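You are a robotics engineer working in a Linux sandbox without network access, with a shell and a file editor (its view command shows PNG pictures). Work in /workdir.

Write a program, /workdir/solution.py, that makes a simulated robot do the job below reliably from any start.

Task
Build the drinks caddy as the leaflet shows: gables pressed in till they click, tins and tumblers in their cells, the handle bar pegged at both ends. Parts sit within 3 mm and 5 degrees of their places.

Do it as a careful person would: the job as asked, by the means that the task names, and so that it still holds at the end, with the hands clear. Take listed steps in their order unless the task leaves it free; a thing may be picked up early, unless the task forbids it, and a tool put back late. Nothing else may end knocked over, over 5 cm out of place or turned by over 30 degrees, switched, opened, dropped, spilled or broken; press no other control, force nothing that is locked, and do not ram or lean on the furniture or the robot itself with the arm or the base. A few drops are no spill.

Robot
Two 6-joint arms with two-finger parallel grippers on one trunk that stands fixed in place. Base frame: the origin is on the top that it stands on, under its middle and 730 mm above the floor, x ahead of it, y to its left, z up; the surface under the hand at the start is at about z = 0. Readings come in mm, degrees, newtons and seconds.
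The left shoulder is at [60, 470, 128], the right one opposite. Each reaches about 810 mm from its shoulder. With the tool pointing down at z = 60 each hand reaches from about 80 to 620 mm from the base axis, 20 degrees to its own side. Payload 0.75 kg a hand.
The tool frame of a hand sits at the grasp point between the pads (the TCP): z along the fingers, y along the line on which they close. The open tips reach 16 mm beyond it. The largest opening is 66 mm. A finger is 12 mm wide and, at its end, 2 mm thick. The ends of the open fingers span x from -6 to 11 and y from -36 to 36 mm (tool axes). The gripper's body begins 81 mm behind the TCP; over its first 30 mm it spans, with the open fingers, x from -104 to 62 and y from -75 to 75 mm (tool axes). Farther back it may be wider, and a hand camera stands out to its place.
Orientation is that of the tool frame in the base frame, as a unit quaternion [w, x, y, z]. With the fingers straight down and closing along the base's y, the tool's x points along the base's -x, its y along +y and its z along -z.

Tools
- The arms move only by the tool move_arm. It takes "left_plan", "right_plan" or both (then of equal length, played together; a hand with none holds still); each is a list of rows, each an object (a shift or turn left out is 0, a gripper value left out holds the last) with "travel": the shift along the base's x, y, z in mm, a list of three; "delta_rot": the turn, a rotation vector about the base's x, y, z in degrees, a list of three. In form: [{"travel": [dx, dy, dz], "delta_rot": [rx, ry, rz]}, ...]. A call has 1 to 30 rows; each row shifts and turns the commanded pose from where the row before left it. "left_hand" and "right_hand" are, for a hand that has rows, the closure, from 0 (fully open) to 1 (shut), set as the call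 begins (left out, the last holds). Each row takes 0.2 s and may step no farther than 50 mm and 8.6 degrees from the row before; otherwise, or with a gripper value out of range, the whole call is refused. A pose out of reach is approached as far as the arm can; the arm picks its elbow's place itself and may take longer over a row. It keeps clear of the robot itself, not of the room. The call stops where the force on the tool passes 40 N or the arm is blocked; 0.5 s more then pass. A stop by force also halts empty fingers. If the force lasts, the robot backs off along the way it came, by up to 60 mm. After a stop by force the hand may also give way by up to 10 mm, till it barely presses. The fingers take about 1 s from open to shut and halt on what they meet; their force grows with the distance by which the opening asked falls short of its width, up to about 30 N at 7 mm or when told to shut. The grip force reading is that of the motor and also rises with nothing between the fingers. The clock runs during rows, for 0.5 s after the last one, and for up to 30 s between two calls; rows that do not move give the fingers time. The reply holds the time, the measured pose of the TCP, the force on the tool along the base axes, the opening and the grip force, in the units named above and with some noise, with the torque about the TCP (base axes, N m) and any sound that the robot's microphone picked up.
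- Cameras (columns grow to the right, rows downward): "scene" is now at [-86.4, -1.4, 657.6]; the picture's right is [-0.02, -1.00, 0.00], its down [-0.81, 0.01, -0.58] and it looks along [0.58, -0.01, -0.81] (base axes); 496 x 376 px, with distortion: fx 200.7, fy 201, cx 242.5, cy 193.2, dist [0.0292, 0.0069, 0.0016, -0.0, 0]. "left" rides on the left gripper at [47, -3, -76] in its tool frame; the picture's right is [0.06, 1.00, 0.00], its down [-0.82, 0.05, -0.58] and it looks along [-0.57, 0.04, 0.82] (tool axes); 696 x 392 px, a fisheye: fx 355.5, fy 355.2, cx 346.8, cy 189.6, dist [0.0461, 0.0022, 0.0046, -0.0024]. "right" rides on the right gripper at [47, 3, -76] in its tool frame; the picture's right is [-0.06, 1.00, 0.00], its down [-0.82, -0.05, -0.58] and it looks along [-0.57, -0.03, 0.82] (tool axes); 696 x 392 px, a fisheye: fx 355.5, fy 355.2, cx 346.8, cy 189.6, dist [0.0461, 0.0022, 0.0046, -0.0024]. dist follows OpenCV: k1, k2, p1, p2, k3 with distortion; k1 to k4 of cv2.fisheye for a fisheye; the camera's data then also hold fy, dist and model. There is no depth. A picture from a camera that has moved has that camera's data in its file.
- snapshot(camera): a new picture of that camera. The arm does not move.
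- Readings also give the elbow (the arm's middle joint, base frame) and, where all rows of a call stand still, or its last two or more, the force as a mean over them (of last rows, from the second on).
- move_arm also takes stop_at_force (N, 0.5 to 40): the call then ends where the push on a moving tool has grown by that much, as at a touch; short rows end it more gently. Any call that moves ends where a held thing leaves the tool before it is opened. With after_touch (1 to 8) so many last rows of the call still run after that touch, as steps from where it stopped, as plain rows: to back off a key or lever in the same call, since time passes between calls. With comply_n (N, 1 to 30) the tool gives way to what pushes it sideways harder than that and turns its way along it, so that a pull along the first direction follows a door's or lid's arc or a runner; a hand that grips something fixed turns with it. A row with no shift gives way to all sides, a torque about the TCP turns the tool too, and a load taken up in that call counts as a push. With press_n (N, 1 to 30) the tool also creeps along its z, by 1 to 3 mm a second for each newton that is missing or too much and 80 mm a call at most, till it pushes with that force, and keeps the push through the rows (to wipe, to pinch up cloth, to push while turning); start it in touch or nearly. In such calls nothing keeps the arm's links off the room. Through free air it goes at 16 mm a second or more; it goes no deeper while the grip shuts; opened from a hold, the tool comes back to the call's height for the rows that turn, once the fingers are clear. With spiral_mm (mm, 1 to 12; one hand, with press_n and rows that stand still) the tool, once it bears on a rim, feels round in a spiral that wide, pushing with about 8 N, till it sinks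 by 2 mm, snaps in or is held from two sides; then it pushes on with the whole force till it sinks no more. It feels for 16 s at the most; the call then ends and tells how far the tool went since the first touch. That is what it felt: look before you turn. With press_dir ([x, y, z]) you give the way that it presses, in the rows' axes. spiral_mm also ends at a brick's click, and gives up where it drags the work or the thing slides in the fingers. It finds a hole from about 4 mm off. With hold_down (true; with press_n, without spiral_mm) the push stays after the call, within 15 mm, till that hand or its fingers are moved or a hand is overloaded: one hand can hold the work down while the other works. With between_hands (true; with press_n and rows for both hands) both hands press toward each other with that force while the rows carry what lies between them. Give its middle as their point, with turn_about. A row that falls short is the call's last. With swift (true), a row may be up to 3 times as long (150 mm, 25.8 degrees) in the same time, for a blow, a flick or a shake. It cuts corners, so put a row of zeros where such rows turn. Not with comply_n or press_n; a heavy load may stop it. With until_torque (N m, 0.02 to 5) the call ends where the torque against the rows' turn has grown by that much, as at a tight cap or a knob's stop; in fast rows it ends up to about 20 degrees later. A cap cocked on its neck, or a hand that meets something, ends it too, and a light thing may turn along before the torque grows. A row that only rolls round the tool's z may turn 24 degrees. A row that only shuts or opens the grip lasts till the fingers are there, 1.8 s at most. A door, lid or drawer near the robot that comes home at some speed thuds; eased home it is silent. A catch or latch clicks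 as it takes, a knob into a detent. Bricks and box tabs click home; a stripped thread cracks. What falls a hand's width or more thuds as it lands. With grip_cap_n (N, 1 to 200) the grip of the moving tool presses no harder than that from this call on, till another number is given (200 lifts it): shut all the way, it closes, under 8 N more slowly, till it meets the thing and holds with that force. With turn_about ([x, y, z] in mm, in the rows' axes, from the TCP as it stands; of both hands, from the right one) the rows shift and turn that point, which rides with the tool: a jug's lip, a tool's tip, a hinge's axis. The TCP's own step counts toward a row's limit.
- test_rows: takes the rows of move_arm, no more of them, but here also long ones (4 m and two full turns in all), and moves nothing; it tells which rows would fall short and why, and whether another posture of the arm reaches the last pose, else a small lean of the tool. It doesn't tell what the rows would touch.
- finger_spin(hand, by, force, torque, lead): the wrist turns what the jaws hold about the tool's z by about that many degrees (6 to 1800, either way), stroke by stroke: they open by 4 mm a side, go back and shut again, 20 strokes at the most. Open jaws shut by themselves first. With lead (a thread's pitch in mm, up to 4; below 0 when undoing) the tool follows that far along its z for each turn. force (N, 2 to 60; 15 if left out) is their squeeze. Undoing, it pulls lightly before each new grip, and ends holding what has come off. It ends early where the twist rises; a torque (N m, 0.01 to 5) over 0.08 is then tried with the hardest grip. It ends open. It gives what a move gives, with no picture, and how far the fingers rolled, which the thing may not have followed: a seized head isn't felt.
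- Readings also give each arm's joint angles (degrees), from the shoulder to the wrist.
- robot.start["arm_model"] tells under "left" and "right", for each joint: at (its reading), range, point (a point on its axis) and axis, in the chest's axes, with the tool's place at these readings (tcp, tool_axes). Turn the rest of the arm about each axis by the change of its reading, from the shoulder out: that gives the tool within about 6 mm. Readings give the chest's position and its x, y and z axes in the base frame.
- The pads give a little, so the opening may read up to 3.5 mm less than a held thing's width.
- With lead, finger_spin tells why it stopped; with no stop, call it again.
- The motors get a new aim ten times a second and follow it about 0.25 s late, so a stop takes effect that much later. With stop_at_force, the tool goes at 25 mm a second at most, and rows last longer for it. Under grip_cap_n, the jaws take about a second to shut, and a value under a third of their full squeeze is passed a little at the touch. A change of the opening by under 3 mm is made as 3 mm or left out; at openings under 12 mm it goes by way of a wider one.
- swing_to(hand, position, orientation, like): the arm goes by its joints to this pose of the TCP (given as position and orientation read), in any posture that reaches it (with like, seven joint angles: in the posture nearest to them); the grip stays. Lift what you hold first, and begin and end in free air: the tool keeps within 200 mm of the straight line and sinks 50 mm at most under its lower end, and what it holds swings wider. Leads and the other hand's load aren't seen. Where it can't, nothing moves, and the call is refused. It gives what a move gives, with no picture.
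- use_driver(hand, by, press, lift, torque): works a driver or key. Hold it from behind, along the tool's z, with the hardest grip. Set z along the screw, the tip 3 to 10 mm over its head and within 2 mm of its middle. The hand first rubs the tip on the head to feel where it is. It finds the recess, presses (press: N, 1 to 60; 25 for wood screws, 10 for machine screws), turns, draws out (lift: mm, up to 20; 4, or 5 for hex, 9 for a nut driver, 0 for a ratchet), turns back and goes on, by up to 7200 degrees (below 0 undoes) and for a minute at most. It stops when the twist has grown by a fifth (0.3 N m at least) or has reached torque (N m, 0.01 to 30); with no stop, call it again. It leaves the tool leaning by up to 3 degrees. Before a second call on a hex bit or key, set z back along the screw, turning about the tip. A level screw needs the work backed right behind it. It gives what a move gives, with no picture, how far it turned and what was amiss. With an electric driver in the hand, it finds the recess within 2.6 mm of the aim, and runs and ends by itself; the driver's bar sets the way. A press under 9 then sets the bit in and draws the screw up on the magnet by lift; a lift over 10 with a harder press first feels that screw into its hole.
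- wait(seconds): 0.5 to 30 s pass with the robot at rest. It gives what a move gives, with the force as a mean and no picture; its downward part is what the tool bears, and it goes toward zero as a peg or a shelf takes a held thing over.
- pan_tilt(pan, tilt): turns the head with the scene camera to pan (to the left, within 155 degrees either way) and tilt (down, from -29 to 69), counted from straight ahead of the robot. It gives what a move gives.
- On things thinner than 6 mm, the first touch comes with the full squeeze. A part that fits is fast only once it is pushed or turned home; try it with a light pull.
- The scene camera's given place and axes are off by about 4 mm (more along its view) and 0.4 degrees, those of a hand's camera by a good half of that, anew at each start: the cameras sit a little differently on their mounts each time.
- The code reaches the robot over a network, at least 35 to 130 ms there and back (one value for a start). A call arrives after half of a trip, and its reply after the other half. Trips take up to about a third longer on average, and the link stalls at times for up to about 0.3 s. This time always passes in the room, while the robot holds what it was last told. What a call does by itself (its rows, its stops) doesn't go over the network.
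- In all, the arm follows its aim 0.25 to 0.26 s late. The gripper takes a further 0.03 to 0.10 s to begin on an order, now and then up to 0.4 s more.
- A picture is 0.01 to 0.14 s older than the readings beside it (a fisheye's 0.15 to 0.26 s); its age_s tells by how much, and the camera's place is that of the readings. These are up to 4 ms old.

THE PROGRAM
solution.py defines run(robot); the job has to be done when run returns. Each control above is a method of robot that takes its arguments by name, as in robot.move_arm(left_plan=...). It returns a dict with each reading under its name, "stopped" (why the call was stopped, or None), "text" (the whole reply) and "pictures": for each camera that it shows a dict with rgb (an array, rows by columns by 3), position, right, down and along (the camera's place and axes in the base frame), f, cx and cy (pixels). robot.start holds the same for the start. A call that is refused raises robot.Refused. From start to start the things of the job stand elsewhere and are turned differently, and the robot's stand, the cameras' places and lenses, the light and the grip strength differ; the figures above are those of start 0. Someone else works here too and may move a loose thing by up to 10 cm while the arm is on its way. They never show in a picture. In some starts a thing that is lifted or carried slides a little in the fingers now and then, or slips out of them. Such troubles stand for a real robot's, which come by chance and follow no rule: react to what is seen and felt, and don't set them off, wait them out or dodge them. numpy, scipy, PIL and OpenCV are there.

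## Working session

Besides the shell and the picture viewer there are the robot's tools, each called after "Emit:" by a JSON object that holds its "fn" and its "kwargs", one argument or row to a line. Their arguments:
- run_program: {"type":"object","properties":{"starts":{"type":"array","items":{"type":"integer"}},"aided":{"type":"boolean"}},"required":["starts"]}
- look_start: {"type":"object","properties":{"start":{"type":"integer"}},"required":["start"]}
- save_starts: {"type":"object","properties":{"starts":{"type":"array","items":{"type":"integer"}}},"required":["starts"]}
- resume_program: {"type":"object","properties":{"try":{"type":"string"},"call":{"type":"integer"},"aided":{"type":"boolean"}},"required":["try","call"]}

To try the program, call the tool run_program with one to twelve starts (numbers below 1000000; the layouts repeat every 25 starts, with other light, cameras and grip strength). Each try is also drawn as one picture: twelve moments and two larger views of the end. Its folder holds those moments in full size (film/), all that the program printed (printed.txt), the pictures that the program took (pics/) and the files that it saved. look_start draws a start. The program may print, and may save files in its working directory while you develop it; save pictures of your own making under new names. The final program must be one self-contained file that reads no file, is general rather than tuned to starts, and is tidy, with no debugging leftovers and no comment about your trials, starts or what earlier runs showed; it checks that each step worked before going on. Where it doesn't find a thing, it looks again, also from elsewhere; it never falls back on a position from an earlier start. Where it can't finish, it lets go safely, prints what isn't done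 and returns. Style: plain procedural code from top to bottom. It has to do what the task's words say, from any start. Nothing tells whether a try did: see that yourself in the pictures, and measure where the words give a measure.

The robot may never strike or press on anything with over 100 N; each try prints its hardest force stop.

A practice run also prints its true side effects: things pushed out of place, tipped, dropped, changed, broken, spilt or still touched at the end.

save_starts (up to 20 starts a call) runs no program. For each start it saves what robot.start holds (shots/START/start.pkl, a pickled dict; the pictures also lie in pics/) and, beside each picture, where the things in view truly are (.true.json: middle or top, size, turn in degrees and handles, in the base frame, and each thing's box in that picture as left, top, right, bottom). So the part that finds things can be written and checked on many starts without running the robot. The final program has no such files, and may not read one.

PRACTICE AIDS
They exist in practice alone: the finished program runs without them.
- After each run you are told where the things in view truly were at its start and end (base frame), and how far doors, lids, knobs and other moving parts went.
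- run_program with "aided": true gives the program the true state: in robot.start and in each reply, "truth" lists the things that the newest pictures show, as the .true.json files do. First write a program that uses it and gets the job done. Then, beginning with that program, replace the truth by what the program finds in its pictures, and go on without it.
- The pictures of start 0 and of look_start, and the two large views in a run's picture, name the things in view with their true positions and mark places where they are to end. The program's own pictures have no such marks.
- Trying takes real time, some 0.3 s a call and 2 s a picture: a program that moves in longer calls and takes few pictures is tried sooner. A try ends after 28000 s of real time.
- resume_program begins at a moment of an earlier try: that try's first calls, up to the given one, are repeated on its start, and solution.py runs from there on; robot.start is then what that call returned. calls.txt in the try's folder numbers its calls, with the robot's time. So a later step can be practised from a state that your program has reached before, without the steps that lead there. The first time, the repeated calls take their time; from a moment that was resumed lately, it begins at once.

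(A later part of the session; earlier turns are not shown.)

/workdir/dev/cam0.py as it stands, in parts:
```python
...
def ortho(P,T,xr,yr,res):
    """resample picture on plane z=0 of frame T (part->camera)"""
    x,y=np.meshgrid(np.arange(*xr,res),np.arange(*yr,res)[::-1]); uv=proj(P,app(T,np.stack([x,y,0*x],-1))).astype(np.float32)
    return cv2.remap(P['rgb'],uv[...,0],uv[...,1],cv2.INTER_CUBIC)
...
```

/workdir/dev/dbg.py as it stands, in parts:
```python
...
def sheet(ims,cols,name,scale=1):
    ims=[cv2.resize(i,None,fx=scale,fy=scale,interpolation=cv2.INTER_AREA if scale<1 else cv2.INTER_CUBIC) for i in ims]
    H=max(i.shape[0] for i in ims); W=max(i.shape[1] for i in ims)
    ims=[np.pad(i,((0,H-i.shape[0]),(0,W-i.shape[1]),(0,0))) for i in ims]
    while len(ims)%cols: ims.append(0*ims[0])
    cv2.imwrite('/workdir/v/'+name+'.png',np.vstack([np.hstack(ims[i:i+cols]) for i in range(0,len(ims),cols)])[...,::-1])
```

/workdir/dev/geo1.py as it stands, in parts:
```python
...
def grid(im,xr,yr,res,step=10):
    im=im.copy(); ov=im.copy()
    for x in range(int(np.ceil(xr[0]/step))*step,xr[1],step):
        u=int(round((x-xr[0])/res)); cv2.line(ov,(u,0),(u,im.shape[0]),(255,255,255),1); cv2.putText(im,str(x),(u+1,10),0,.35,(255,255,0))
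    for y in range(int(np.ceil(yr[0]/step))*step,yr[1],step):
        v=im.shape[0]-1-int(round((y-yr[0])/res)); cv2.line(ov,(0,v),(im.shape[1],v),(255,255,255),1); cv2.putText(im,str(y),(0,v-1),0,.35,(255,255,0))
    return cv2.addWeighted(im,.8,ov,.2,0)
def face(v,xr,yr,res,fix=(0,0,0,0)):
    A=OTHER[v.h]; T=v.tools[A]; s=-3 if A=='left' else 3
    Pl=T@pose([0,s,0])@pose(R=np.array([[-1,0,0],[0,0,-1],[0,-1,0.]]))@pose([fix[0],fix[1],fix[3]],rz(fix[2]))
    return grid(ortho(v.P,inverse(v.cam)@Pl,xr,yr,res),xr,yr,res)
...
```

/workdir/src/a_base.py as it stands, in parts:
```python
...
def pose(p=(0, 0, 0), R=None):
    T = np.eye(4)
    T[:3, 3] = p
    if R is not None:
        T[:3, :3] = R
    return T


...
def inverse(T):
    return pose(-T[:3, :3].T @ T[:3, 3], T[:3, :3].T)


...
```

View /workdir/v/a.png

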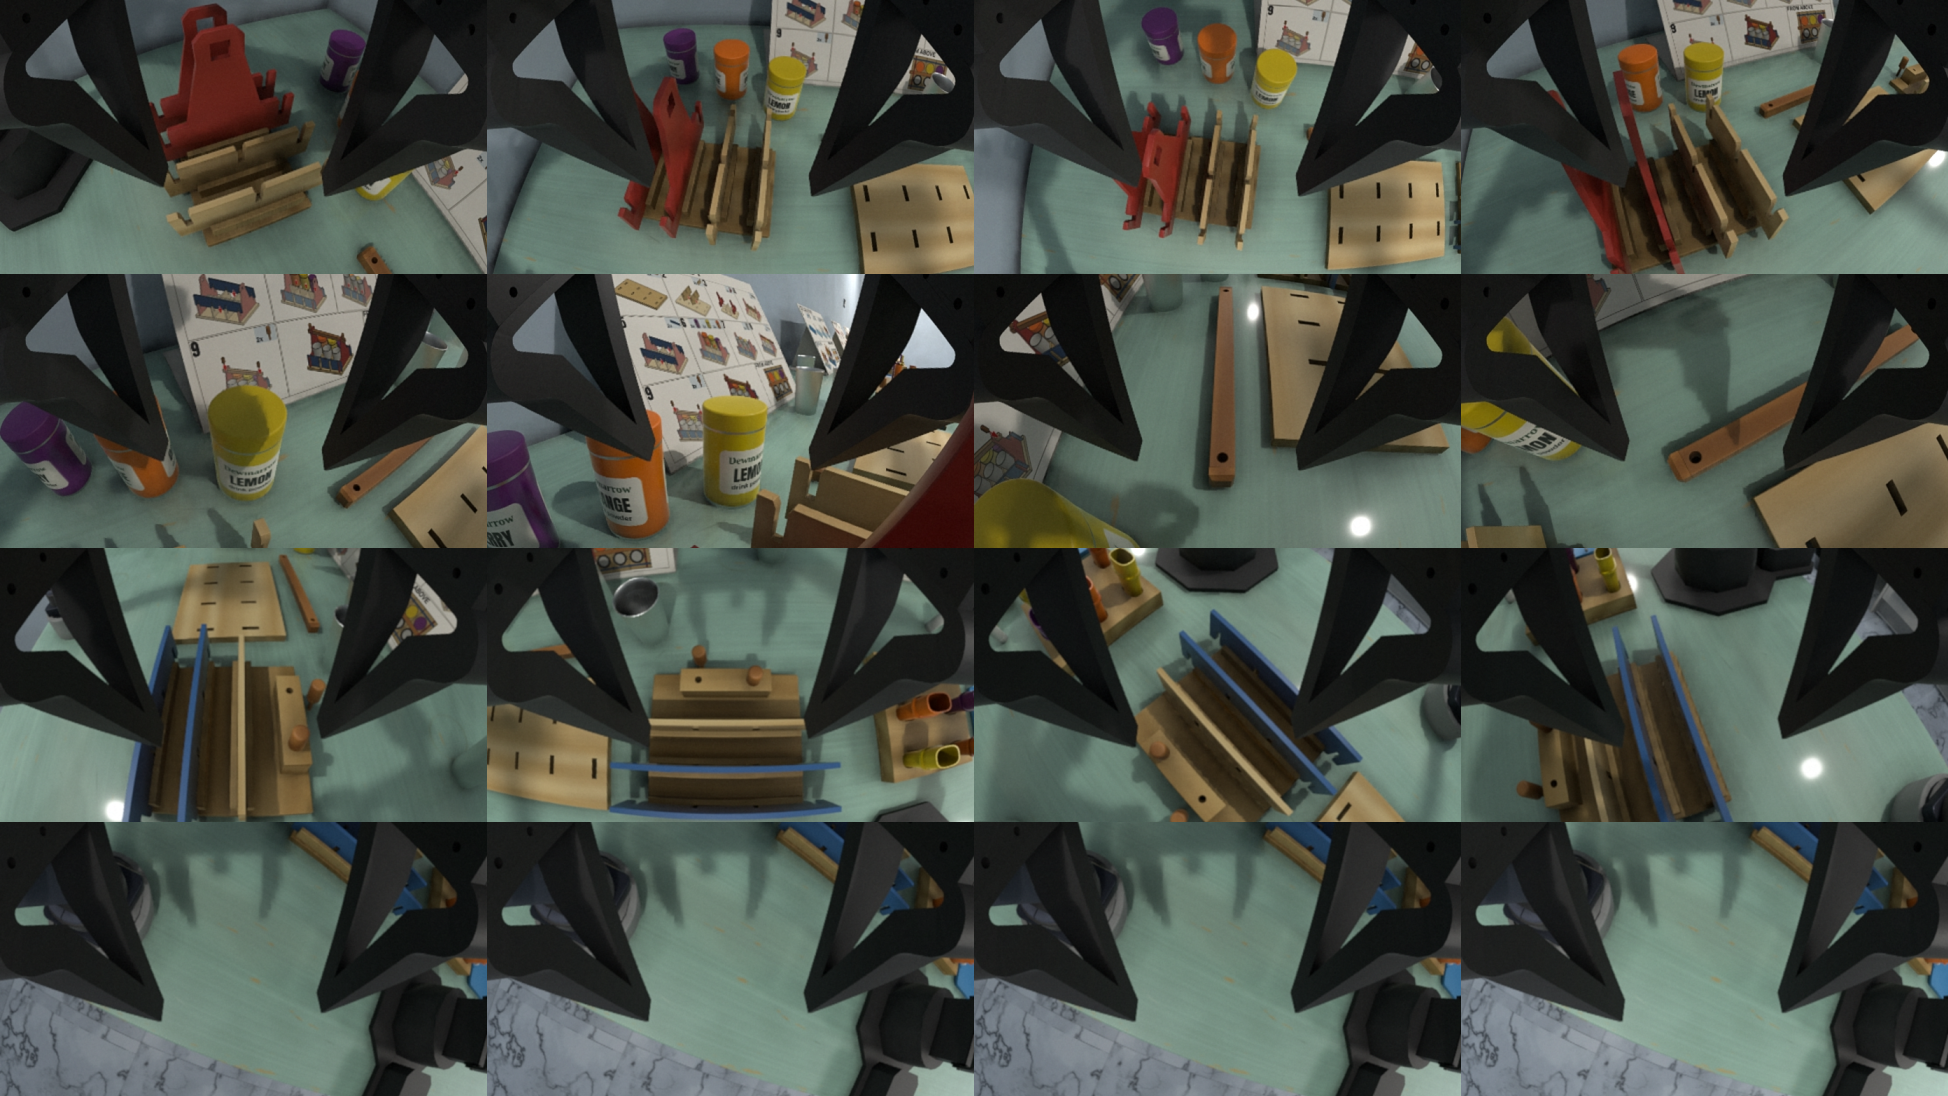

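```bash
cd /workdir; cat > dev/geo2.py <<'E'
import sys; sys.path.insert(0,'/workdir/dev')
from geo1 import *
def top(v,F,z,xr,yr,res,gain=1.5):
    im=ortho(v.P,inverse(v.cam)@F@pose([0,0,z]),xr,yr,res)
    return grid((255*(im/255.)**.7).astype(np.uint8),xr,yr,res)
if __name__=='__main__':
  if '007' in sys.argv[1]:
    FL=pose([331.3,336,0],rz(-96)); FR=pose([292,-236,0],rz(-93))
    sheet([top(D['rack'][2],FL,10,(-110,110),(-90,90),.3),top(D['rack'][2],FL,24,(-110,110),(-90,90),.3),top(D['rrack'][1],FR,10,(-110,110),(-120,90),.3),top(D['rrack'][0],FR,24,(-110,110),(-120,90),.3)],2,'a')
    FB=pose([407,47,0],rz(-89))
    sheet([top(D['bar'][0],FB,16,(-135,-75),(-25,25),.1),top(D['rrack'][1],FR,42,(-60,60),(20,70),.15)],2,'b')
  else:
    v=D['divider_view'][0]; a=face(v,(-80,120),(-25,215),.3)
    v=D['middle_view'][4]; T=v.tools['right']; Pl=T@pose(R=np.array([[0,0,-1],[-1,0,0],[0,-1,0.]]))
    xr,yr=(-100,100),(-25,215); b=grid(ortho(v.P,inverse(v.cam)@Pl,xr,yr,.3),xr,yr,.3)
    sheet([(255*(i/255.)**.7).astype(np.uint8) for i in (a,b)],2,'c')
E
python3 dev/geo2.py runs/007_start2; python3 dev/geo2.py runs/006_start2
```

```text
(no output)
```

View /workdir/v/a.png

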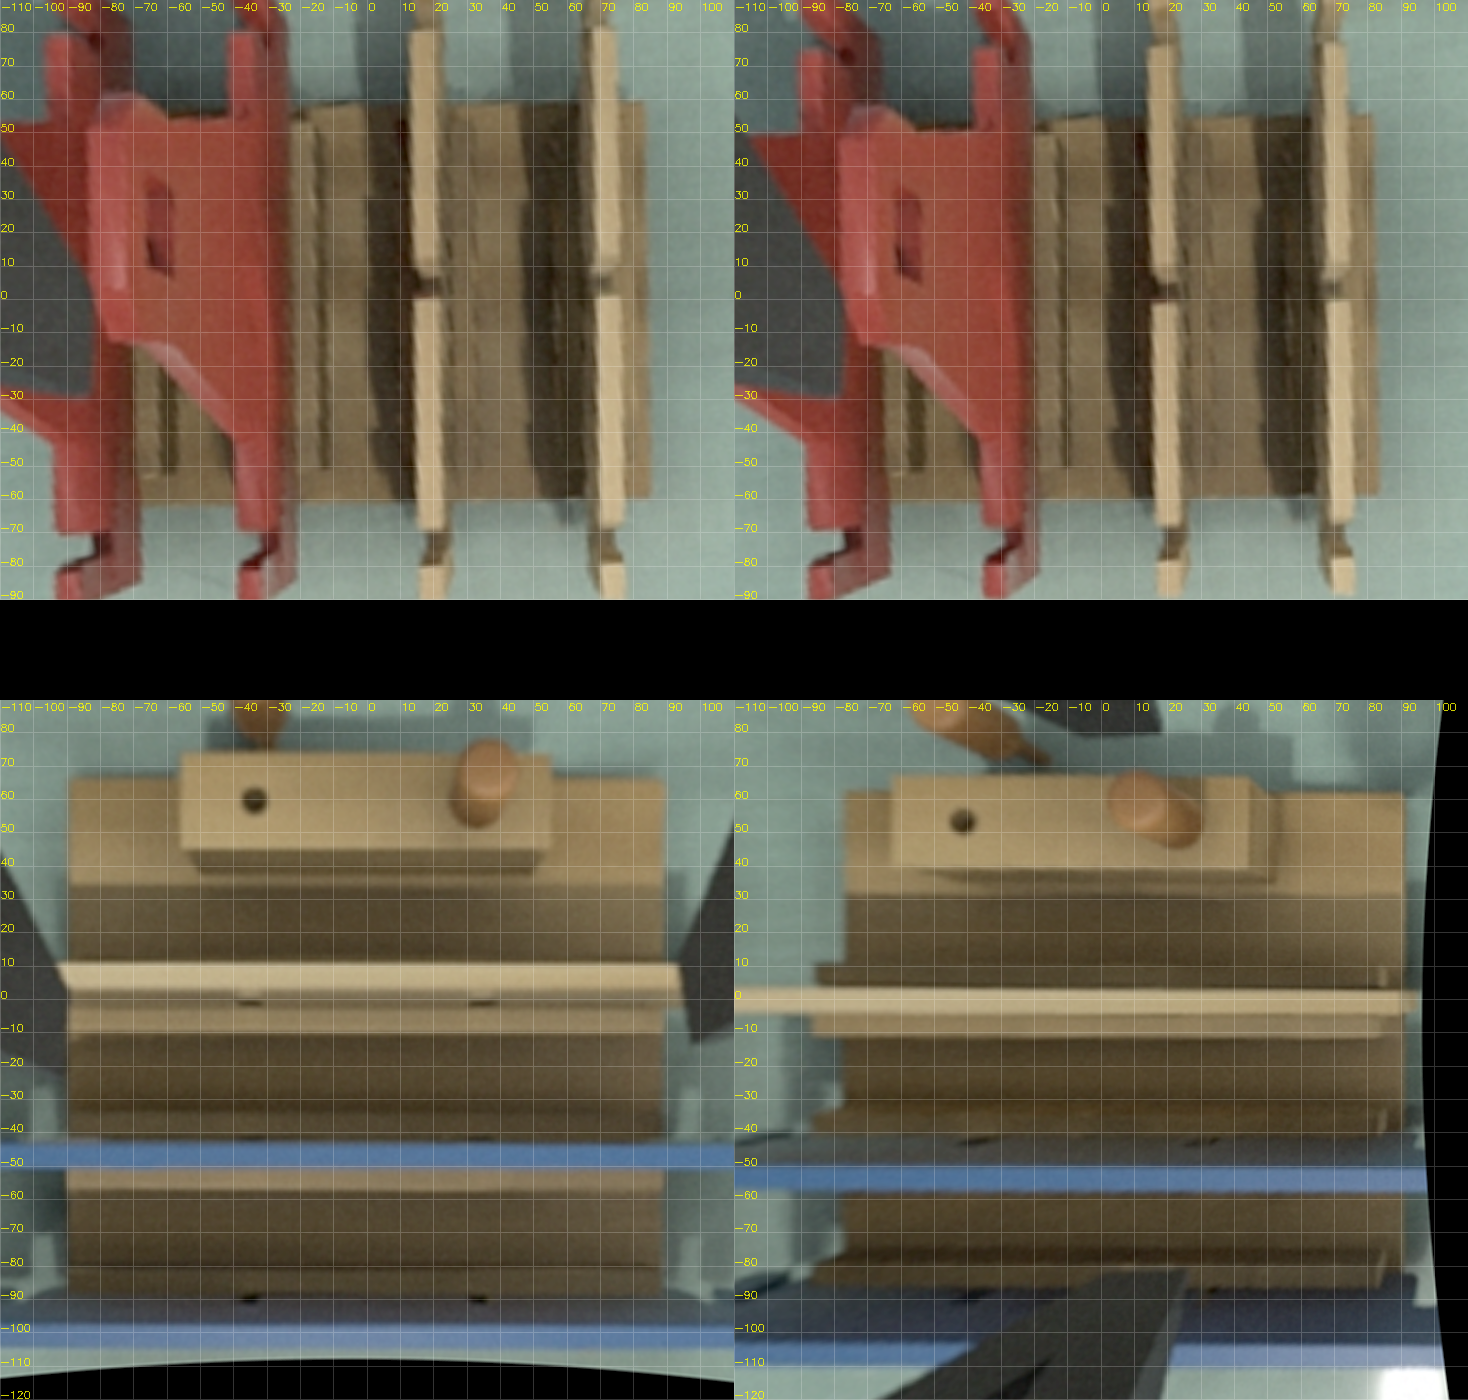

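View /workdir/v/b.png

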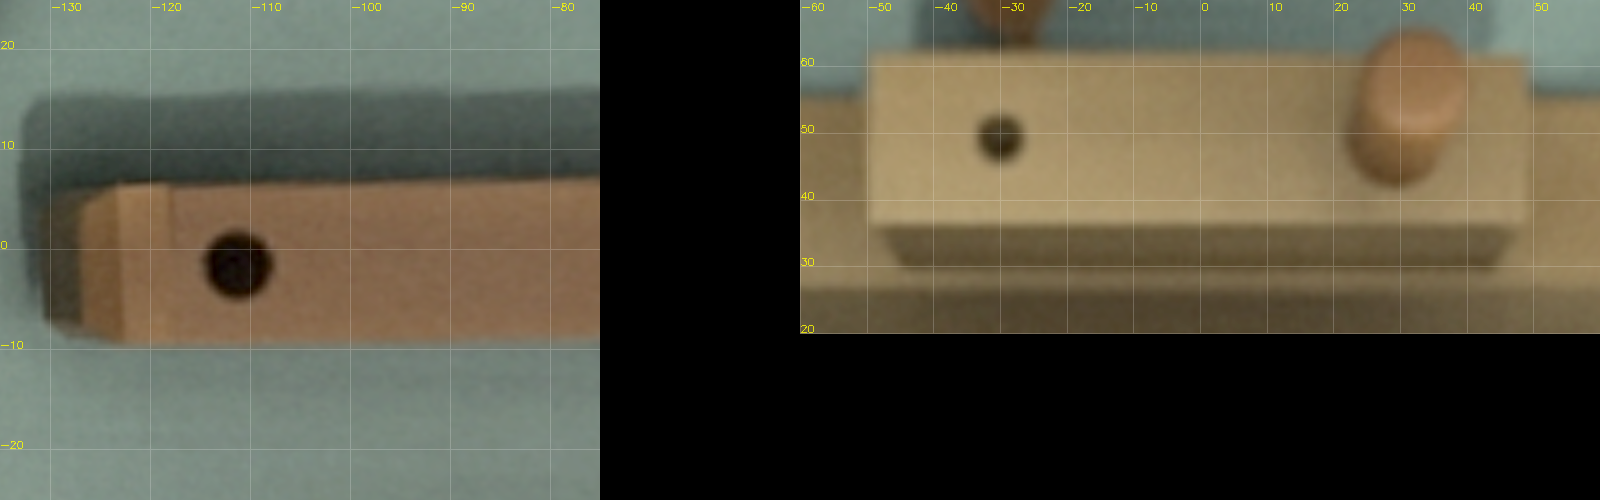

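View /workdir/v/c.png

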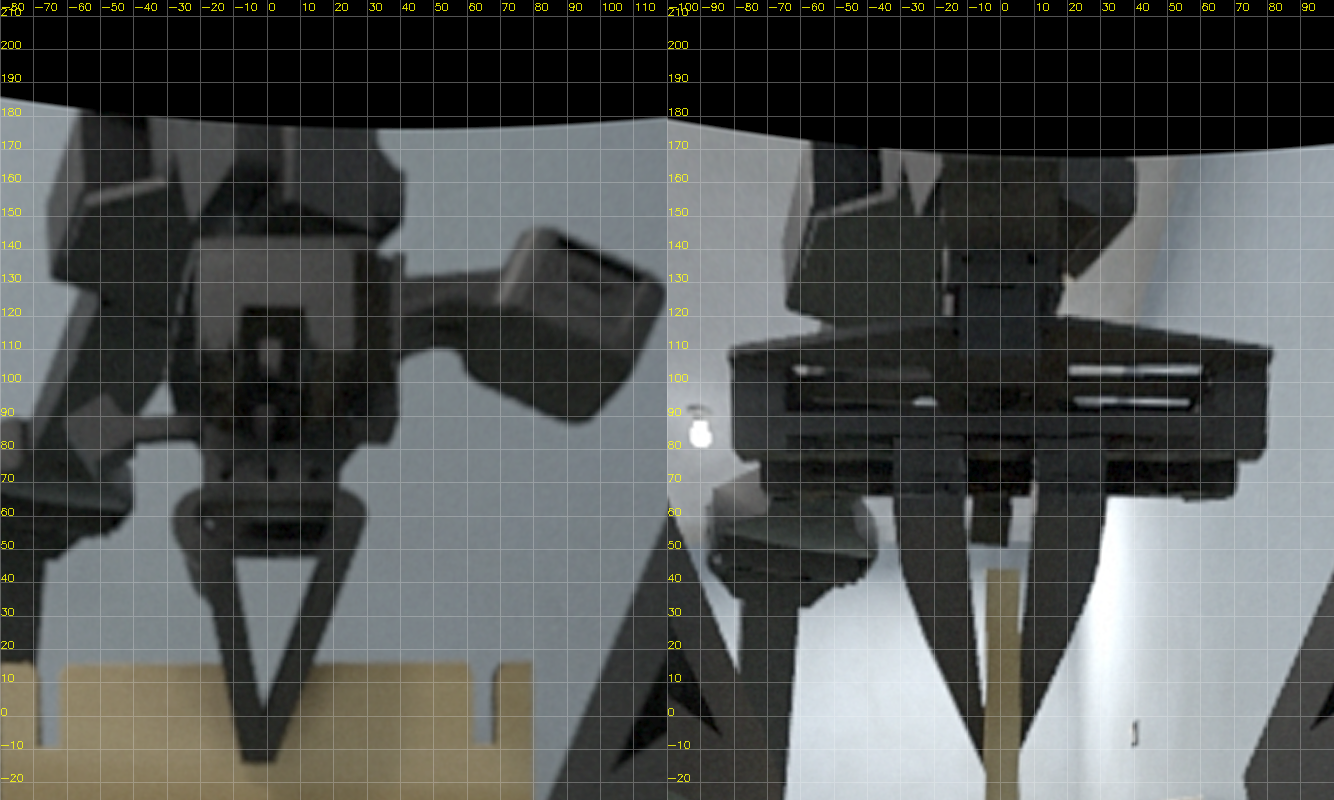

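```bash
cd /workdir; ls; ls src dev runs; wc -l src/*.py dev/*.py; cat src/a_base.py
```

```text
dev
pics
runs
shots
solution.py
src
start0
tab.py
v
dev:
__pycache__
cal.pkl
cal1.py
cal2.py
cal3.py
cal4.py
cam0.py
dbg.py
exp.py
fr1.py
fr2.py
geo1.py
geo2.py
kin.py

runs:
002_start1
004_start0
005_start2
005_start4
006_start2
007_start2

src:
a_base.py
b_motion.py
  157 src/a_base.py
  141 src/b_motion.py
   38 dev/cal1.py
   18 dev/cal2.py
   36 dev/cal3.py
   18 dev/cal4.py
   29 dev/cam0.py
   32 dev/dbg.py
   50 dev/exp.py
   24 dev/fr1.py
   20 dev/fr2.py
   29 dev/geo1.py
   16 dev/geo2.py
   38 dev/kin.py
  646 total
"""Builds the drinks caddy. Lengths are in mm, angles in degrees, poses are 4 x 4 matrices."""
import itertools
import math
from types import SimpleNamespace as Record

import cv2
import numpy as np
from scipy import ndimage
from scipy.optimize import least_squares
from scipy.spatial.transform import Rotation

HANDS = ("left", "right")
OTHER = {"left": "right", "right": "left"}
UP = np.array([0.0, 0.0, 1.0])
DOWN = np.diag([-1.0, 1.0, -1.0])


class Trouble(Exception):
    """A step did not work."""


# ---------------------------------------------------------------- poses

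def rx(a):
    c, s = math.cos(math.radians(a)), math.sin(math.radians(a))
    return np.array([[1, 0, 0], [0, c, -s], [0, s, c]])


def ry(a):
    c, s = math.cos(math.radians(a)), math.sin(math.radians(a))
    return np.array([[c, 0, s], [0, 1, 0], [-s, 0, c]])


def rz(a):
    c, s = math.cos(math.radians(a)), math.sin(math.radians(a))
    return np.array([[c, -s, 0], [s, c, 0], [0, 0, 1]])


def turn(vector):
    return cv2.Rodrigues(np.radians(np.asarray(vector, float)))[0]


def turn_vector(R):
    return Rotation.from_matrix(R).as_rotvec(degrees=True)


def pose(p=(0, 0, 0), R=None):
    T = np.eye(4)
    T[:3, 3] = p
    if R is not None:
        T[:3, :3] = R
    return T


def twist(x):
    return pose(x[:3], turn(x[3:6]))


def inverse(T):
    return pose(-T[:3, :3].T @ T[:3, 3], T[:3, :3].T)


def apply(T, points):
    return np.asarray(points, float) @ T[:3, :3].T + T[:3, 3]


def shifted(T, by):
    return pose(T[:3, 3] + by, T[:3, :3])


def gap(A, B):
    """Shift and turn, in base axes, that lead from pose A to pose B."""
    return np.r_[B[:3, 3] - A[:3, 3], turn_vector(B[:3, :3] @ A[:3, :3].T)]


def moved(T, step):
    return pose(T[:3, 3] + step[:3], turn(step[3:]) @ T[:3, :3])


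def norm(v):
    return float(np.linalg.norm(v))


def unit(v):
    return v / np.maximum(np.linalg.norm(v, axis=-1, keepdims=True), 1e-9)


def heading(v):
    return math.degrees(math.atan2(v[1], v[0]))


def wrap(angle, period=360):
    return (angle + period / 2) % period - period / 2


def lean(T):
    return math.degrees(math.acos(min(1.0, max(-1.0, T[2, 2]))))


# ---------------------------------------------------------------- the arms' geometry

SHOULDER = {"left": np.array([60.0, 470.0, 128.0]), "right": np.array([60.0, -470.0, 128.0])}
ELBOW = np.array([59.55, 0.0, 300.0])
FOREARM, WRIST_TO_TCP = 300.0, 199.8
JOINT_SIGNS = {"left": np.array([-1, 1, 1, -1, 1, -1]), "right": np.ones(6)}
JOINT_LOW = np.array([-170, -99, 27, -168, 8, -168])
JOINT_HIGH = np.array([170, 65, 170, 168, 122, 168])


def chain(hand, q):
    """The tool's pose, and a point on and the direction of each joint's axis."""
    R0 = rz(q[0])
    R1 = R0 @ ry(q[1])
    R2 = R1 @ ry(q[2])
    R3 = R2 @ rz(q[3])
    R5 = R3 @ ry(q[4]) @ rz(q[5])
    shoulder = SHOULDER[hand]
    elbow = shoulder + R1 @ ELBOW
    wrist = elbow + FOREARM * R2[:, 2]
    points = np.array([shoulder, shoulder, elbow, wrist, wrist, wrist])
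    axes = np.array([UP, R0[:, 1], R0[:, 1], R2[:, 2], R3[:, 1], R5[:, 2]])
    return pose(wrist + WRIST_TO_TCP * R5[:, 2], R5), points, axes


def forward(hand, q):
    return chain(hand, q)[0]


def jacobian(hand, q):
    """The tool's shift and turn for one degree of each joint."""
    T, points, axes = chain(hand, q)
    return np.hstack([np.radians(np.cross(axes, T[:3, 3] - points)), axes]).T


def solve_joints(hand, T):
    """Joint angles for a tool pose, elbow up; None beyond the arm's length."""
    w = T[:3, 3] - WRIST_TO_TCP * T[:3, 2] - SHOULDER[hand]
    upper, kink = norm(ELBOW), math.atan2(ELBOW[0], ELBOW[2])
    cosine = (w @ w - upper ** 2 - FOREARM ** 2) / (2 * upper * FOREARM)
    if abs(cosine) >= 1:
        return None
    bend = math.acos(cosine)
    raised = math.atan2(math.hypot(w[0], w[1]), w[2]) - math.atan2(FOREARM * math.sin(bend), upper + FOREARM * cosine)
    q = [heading(w), math.degrees(raised - kink), math.degrees(bend + kink)]
    M = (rz(q[0]) @ ry(q[1] + q[2])).T @ T[:3, :3]
    return np.array(q + [heading(M[:2, 2]), lean(M), heading([-M[2, 0], M[2, 1]])])


def read_joints(hand, reading):
    """Joint angles as the motors tell them, sharpened by the finer position reading."""
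    q = np.array(reading[hand + "_joint angles"])[[0, 1, 3, 4, 5, 6]] * JOINT_SIGNS[hand]
    w, x, y, z = reading[hand + "_orientation"]
    T = pose(reading[hand + "_position"], Rotation.from_quat([x, y, z, w]).as_matrix())
    weights = np.array([8, 8, 8, 20, 20, 20.0])
    A = np.vstack([jacobian(hand, q) * weights[:, None], 20 * np.eye(6)])
    b = np.r_[gap(forward(hand, q), T) * weights, np.zeros(6)]
    return q + np.linalg.lstsq(A, b, rcond=None)[0]
```

```bash
cd /workdir; cat src/b_motion.py; cat dev/dbg.py; cat dev/cam0.py; cat solution.py
```

```text
# ---------------------------------------------------------------- moving
#
# Each joint rests somewhere in a band round its command: it trails by its friction and hangs by its
# share of the weight. The commands lead by that much, and a Kalman filter learns the amounts:
# sag (6), friction (6) and the error of the book-kept command (6).

SAG = np.array([0.0, 0.65, 0.15, 0.0, 0.3, 0.0])
FRICTION = np.array([0.22, 0.95, 0.6, 0.2, 0.28, 0.2])
LAG_SPREAD = np.r_[0.03, 0.3, 0.2, 0.05, 0.15, 0.03, 0.06, 0.25, 0.15, 0.06, 0.08, 0.06, 1.5, 1.5, 2, 0.1, 0.1, 0.1]
FULL_OPENING = 66.0


def new_arm(hand, reading):
    q = read_joints(hand, reading)
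    start = forward(hand, q)
    return Record(hand=hand, q=q, command=pose(start[:3, 3] + [0, 0, 4], start[:3, :3] @ turn(turn_vector(start[:3, :3].T @ DOWN).clip(-1, 1))),
                  lag=np.r_[SAG, FRICTION, np.zeros(6)], lag_cov=np.diag(LAG_SPREAD ** 2), side=np.zeros(6),
                  offsets=np.zeros(6), mount=np.eye(4), opening=reading[hand + "_grip_width"],
                  force=np.zeros(3), holds=None, grip=None)


def tool(arm):
    """Where the tool truly is."""
    return forward(arm.hand, arm.q + arm.offsets)


def take_reading(job, reading):
    job.reading = reading
    for arm in job.arms.values():
        arm.q = read_joints(arm.hand, reading)
        arm.opening = reading[arm.hand + "_grip_width"]
        arm.force = np.array(reading[arm.hand + "_force"])
    return reading


def weight_share(q):
    """How the weight's lever on each joint compares with that at a middling reach."""
    lever = 0.55 * math.sin(math.radians(q[1] + 11)) + 0.45 * math.sin(math.radians(q[1] + q[2]))
    return np.array([1, lever / 0.75, 1, 1, 1, 1])


def command_for(arm, q, side):
    """The command under which the joints come to rest at q, when they get there from that side."""
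    lead = (side * arm.lag[6:12] - arm.lag[:6]) * weight_share(q)
    return moved(forward(arm.hand, q + lead), -arm.lag[12:])


def learn_lag(arm, sliding, noise):
    """Updates the lag model from the joints that were sliding when the arm came to rest."""
    aimed = solve_joints(arm.hand, moved(arm.command, arm.lag[12:]))
    if aimed is None:
        return
    share = weight_share(arm.q)
    arm.lag_cov += np.diag((0.12 * LAG_SPREAD) ** 2)
    H = np.hstack([np.diag(share), -np.diag(share * arm.side), np.linalg.inv(jacobian(arm.hand, arm.q))])
    miss = wrap(arm.q - aimed) - H[:, :12] @ arm.lag[:12]
    spread = np.where(sliding, noise * np.array([1, 1.5, 1.5, 1, 1, 1]), 3 * FRICTION)
    gain = arm.lag_cov @ H.T @ np.linalg.inv(H @ arm.lag_cov @ H.T + np.diag(spread ** 2))
    arm.lag = arm.lag + gain @ miss
    arm.lag[6:12] = arm.lag[6:12].clip(0.3 * FRICTION, 2.5 * FRICTION)
    arm.lag_cov = arm.lag_cov - gain @ H @ arm.lag_cov


def send(job, arm, commands, still=0, **options):
    """Plays a list of commanded poses; returns the last reading."""
    rows, last = [], arm.command
    for command in commands:
        step = gap(last, command)
        count = int(max(norm(step[:3]) / 49, norm(step[3:]) / 8.5)) + 1
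        rows += [step / count] * count
        last = command
    rows += [np.zeros(6)] * still
    for first in range(0, len(rows), 30):
        batch = rows[first:first + 30]
        plan = [{"travel": row[:3].tolist(), "delta_rot": row[3:].tolist()} for row in batch]
        reading = take_reading(job, job.robot.move_arm(**{arm.hand + "_plan": plan}, **options))
        for row in batch:
            arm.command = moved(arm.command, row)
        if reading["stopped"]:
            lose_command(arm)
            break
    return reading


def lose_command(arm):
    """After a stop, the command lies about where the tool is."""
    arm.command = forward(arm.hand, arm.q)
    arm.lag[12:] = 0
    arm.lag_cov[12:, :] = arm.lag_cov[:, 12:] = 0
    arm.lag_cov[12:, 12:] = np.diag([6, 6, 8, 1, 1, 1.0]) ** 2


def line(A, B, pace):
    """Poses from A to B, a row apart, that ease in and out."""
    step = gap(A, B)
    size = max(norm(step[:3]) / pace, norm(step[3:]) / min(7.5, pace / 3))
    count = math.ceil(size) + (2 if size > 1 else 0)
    speeds = np.minimum(1, np.minimum(np.arange(1, count + 1) / 2, np.arange(count, 0, -1) ** 2 / 6))
    return [moved(A, step * share) for share in np.cumsum(speeds) / speeds.sum()]


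def follow(job, arm, path, still=2, free=True, **options):
    """Leads the tool through true poses. With free, it touches nothing and the lag is learnt."""
    commands, before, sliding = [], arm.q, np.zeros(6, bool)
    for T in path:
        q = solve_joints(arm.hand, T)
        if q is None:
            raise Trouble(f"a pose is out of the {arm.hand} arm's reach")
        q = q - arm.offsets
        change = wrap(q - before)
        sliding = np.abs(change) > 0.025
        arm.side = np.where(sliding, np.sign(change), arm.side)
        commands.append(command_for(arm, q, arm.side))
        before = q
    start = arm.q
    reading = send(job, arm, commands, still, **options)
    if free and still and not reading["stopped"]:
        learn_lag(arm, sliding & (np.abs(arm.q - start) > 0.08), 0.05 + 0.03 * min(3, np.abs(change).max()))
    return reading


def go(job, arm, target, pace=35, **options):
    return follow(job, arm, line(tool(arm), target, pace), **options)


def settle(job, arm, target, within=0.5, tries=4):
    """Goes to a pose in free air and corrects till the tool is there."""
    for _ in range(tries):
        miss = gap(tool(arm), target)
        if norm(miss[:3]) < within and norm(miss[3:]) < within * 0.7:
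            return True
        if go(job, arm, target, pace=20)["stopped"]:
            return False
    return norm(gap(tool(arm), target)[:3]) < 2 * within


def set_opening(job, arm, width, still=3, **options):
    closure = min(1.0, max(0.0, 1 - width / FULL_OPENING))
    return send(job, arm, [], still, **{arm.hand + "_hand": closure}, **options)
import pickle,time,sys,os
import numpy as np, cv2
np.set_printoptions(suppress=True,linewidth=200,precision=2)
class Log:
    def __init__(s,robot):
        s.r=robot; s.f=open('log.pkl','wb'); s.start=robot.start; s.Refused=robot.Refused; s.n=0
        s.put('start',{},robot.start)
    def put(s,n,k,r):
        r=dict(r); r['pictures']={c:dict(p,rgb=cv2.imencode('.png',p['rgb'],[cv2.IMWRITE_PNG_COMPRESSION,1])[1]) for c,p in r.get('pictures',{}).items()}
        pickle.dump((n,k,r),s.f); s.f.flush()
    def note(s,**k): s.put('note',k,{})
    def __getattr__(s,n):
        def f(**k):
            r=getattr(s.r,n)(**k); s.put(n,k,r); s.n+=1
            return r
        return f
def load(run):
    f=open(f'{run}/log.pkl','rb'); out=[]
    while True:
        try: n,k,r=pickle.load(f)
        except (EOFError,pickle.UnpicklingError): return out
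        for p in r['pictures'].values(): p['rgb']=cv2.imdecode(p['rgb'],1)
        out.append((n,k,r))
def source(parts=None):
    d='/workdir/src/'
    return ''.join(open(d+f).read() for f in sorted(os.listdir(d)) if f.endswith('.py') and (parts is None or f[0] in parts))
def sheet(ims,cols,name,scale=1):
    ims=[cv2.resize(i,None,fx=scale,fy=scale,interpolation=cv2.INTER_AREA if scale<1 else cv2.INTER_CUBIC) for i in ims]
    H=max(i.shape[0] for i in ims); W=max(i.shape[1] for i in ims)
    ims=[np.pad(i,((0,H-i.shape[0]),(0,W-i.shape[1]),(0,0))) for i in ims]
    while len(ims)%cols: ims.append(0*ims[0])
    cv2.imwrite('/workdir/v/'+name+'.png',np.vstack([np.hstack(ims[i:i+cols]) for i in range(0,len(ims),cols)])[...,::-1])
import numpy as np, cv2
from kin import *
def campose(P): 
    R=np.array([P['right'],P['down'],P['along']]).T; u,s,v=np.linalg.svd(R); return pose(u@v,P['position'])
def proj(P,X):
    k=P['dist']
    if P['model']=='fisheye':
        r=np.hypot(X[...,0],X[...,1])+1e-9; t=np.arctan2(r,X[...,2]); t2=t*t
        s=t*(1+t2*(k[0]+t2*(k[1]+t2*(k[2]+t2*k[3]))))/r
        x,y=X[...,0]*s,X[...,1]*s
    else:
        a,b=X[...,0]/X[...,2],X[...,1]/X[...,2]; r2=a*a+b*b; s=1+r2*(k[0]+r2*(k[1]+r2*k[4]))
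        x=a*s+2*k[2]*a*b+k[3]*(r2+2*a*a); y=b*s+k[2]*(r2+2*b*b)+2*k[3]*a*b
    return np.stack([P['f']*x+P['cx'],P['fy']*y+P['cy']],-1)
def rays(P,uv):
    uv=np.asarray(uv,float); K=np.array([[P['f'],0,P['cx']],[0,P['fy'],P['cy']],[0,0,1]])
    if P['model']=='fisheye':
        x=(uv[...,0]-P['cx'])/P['f']; y=(uv[...,1]-P['cy'])/P['fy']; d=np.hypot(x,y)+1e-9; t=d.copy(); k=P['dist']
        for i in range(8):
            t2=t*t; t=d/(1+t2*(k[0]+t2*(k[1]+t2*(k[2]+t2*k[3]))))
        return np.stack([x/d*np.sin(t),y/d*np.sin(t),np.cos(t)],-1)
    n=cv2.undistortPoints(uv.reshape(-1,1,2),K,np.array(P['dist'])).reshape(uv.shape)
    n=np.concatenate([n,np.ones(n.shape[:-1]+(1,))],-1); return n/np.linalg.norm(n,axis=-1,keepdims=True)
def app(T,X): return np.asarray(X)@T[:3,:3].T+T[:3,3]
def ortho(P,T,xr,yr,res):
    """resample picture on plane z=0 of frame T (part->camera)"""
    x,y=np.meshgrid(np.arange(*xr,res),np.arange(*yr,res)[::-1]); uv=proj(P,app(T,np.stack([x,y,0*x],-1))).astype(np.float32)
    return cv2.remap(P['rgb'],uv[...,0],uv[...,1],cv2.INTER_CUBIC)
def tw(x): return pose(Rv(x[3:6]),x[:3])
import sys; sys.path.insert(0,'/workdir/dev')
from dbg import *
exec(source('ab'))
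def cam_pose(target,dist,yaw,tilt):
    R=rz(yaw)@ry(-tilt)@DOWN
    c=np.array(target)-dist*(R@np.array([-0.45,0,0.893]))
    return pose(c-R@np.array([47,0,-76.]),R)
def run(robot):
    robot=Log(robot)
    job=Record(robot=robot,arms={h:new_arm(h,robot.start) for h in HANDS})
    L,R=job.arms['left'],job.arms['right']
    L.offsets=np.array([0.73,-0.07,-0.14,-1.58,0.9,0.03]); R.offsets=np.array([-0.69,-0.21,0.12,1.51,-0.07,-2.66])
    def G(a,T,**k):
        r=go(job,a,T,**k)
        if r['stopped']: print(r['stopped'])
    def S(c,tag,**k):
        robot.note(tag=tag,tools={h:tool(a) for h,a in job.arms.items()},**k); robot.snapshot(camera=c)
    home={'left':pose([250,380,280],DOWN),'right':pose([280,-380,280],DOWN)}
    for h in HANDS: G(job.arms[h],home[h])
    for a,tag,t,views in [(L,'rack',(328,300,30),[(260,60,0),(300,0,0),(330,0,-20),(260,-30,5)]),(L,'tin',(469,234,44),[(200,-30,10),(220,-60,35)]),(L,'bar',(405,150,8),[(170,-90,0),(150,-30,-15)]),
        (R,'rrack',(290,-236,20),[(260,90,0),(280,0,-20),(260,180,-15),(200,130,-15)]),(R,'peg',(372,-210,26),[(150,130,25),(170,90,30)]),(R,'tumbler',(429,-144,42),[(220,60,0),(220,90,30)])]:
        for d,y,ti in views:
            T=cam_pose(t,d,y,ti); c=tool(a)
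            if solve_joints(a.hand,T) is None: print('unreach',tag,d,y,ti); continue
            G(a,pose([(c[0,3]+T[0,3])/2,(c[1,3]+T[1,3])/2,215],moved(c,gap(c,T)/2)[:3,:3])); G(a,T); S(a.hand,tag)
        G(a,shifted(tool(a),[0,0,60]))
    G(R,home['right']); G(L,pose([300,150,220],DOWN))
    a=L
    for P in ([250,60,90],[330,150,150]):
        T=pose(P,DOWN); G(a,shifted(T,[0,0,30]))
        qg=solve_joints(a.hand,T)-a.offsets
        v=np.linalg.solve(jacobian(a.hand,qg),[0,0,-1,0,0,0]); s=np.where(np.abs(v)>.02,np.sign(v),1); print('v',v*10)
        for prof in ([1,.5,.2,0],[1,.6,.35,.2,.1,.05,0],[1,0]):
            for i in range(4):
                back=np.where(np.abs(v*6)>.5,v*6,s*.5)
                cm=[command_for(a,qg-back*(1+.3*i),-s)]*2+[command_for(a,qg-back*f,s) for f in prof]
                send(job,a,cm,2); print(len(prof),'err',gap(T,tool(a)),'q',a.q-qg)
        for i in range(3):
            take_reading(job,robot.wait(seconds=1)); print('wait',gap(T,tool(a)),a.force)
    set_opening(job,a,0,5)
    T=pose([150,180,30],DOWN); G(a,shifted(T,[0,0,100])); G(a,T)
    for i in range(9):
        r=send(job,a,[shifted(a.command,[0,0,-4]),shifted(a.command,[0,0,-8])],2)
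        qc=solve_joints(a.hand,moved(a.command,a.lag[12:])); print('press',a.command[:3,3],tool(a)[:3,3],'lag',a.q-qc,'F',a.force,r['left_ft_torque'],r['stopped'])
        if r['stopped']: break
    G(a,shifted(T,[0,0,30])); G(a,shifted(T,[0,0,-12]))
    for n in (10,25):
        r=send(job,a,[],10,press_n=n); print(r['text'][:330]); print(tool(a)[:3,3],a.force)
    print(r['text'][-400:])
    G(a,shifted(T,[0,0,30])); print('after',gap(shifted(T,[0,0,30]),tool(a)),a.force)
    r=go(job,a,shifted(T,[0,0,-40]),pace=5,stop_at_force=10); print(r['stopped'],tool(a)[:3,3],a.force)
    G(a,shifted(T,[0,0,100]))
```

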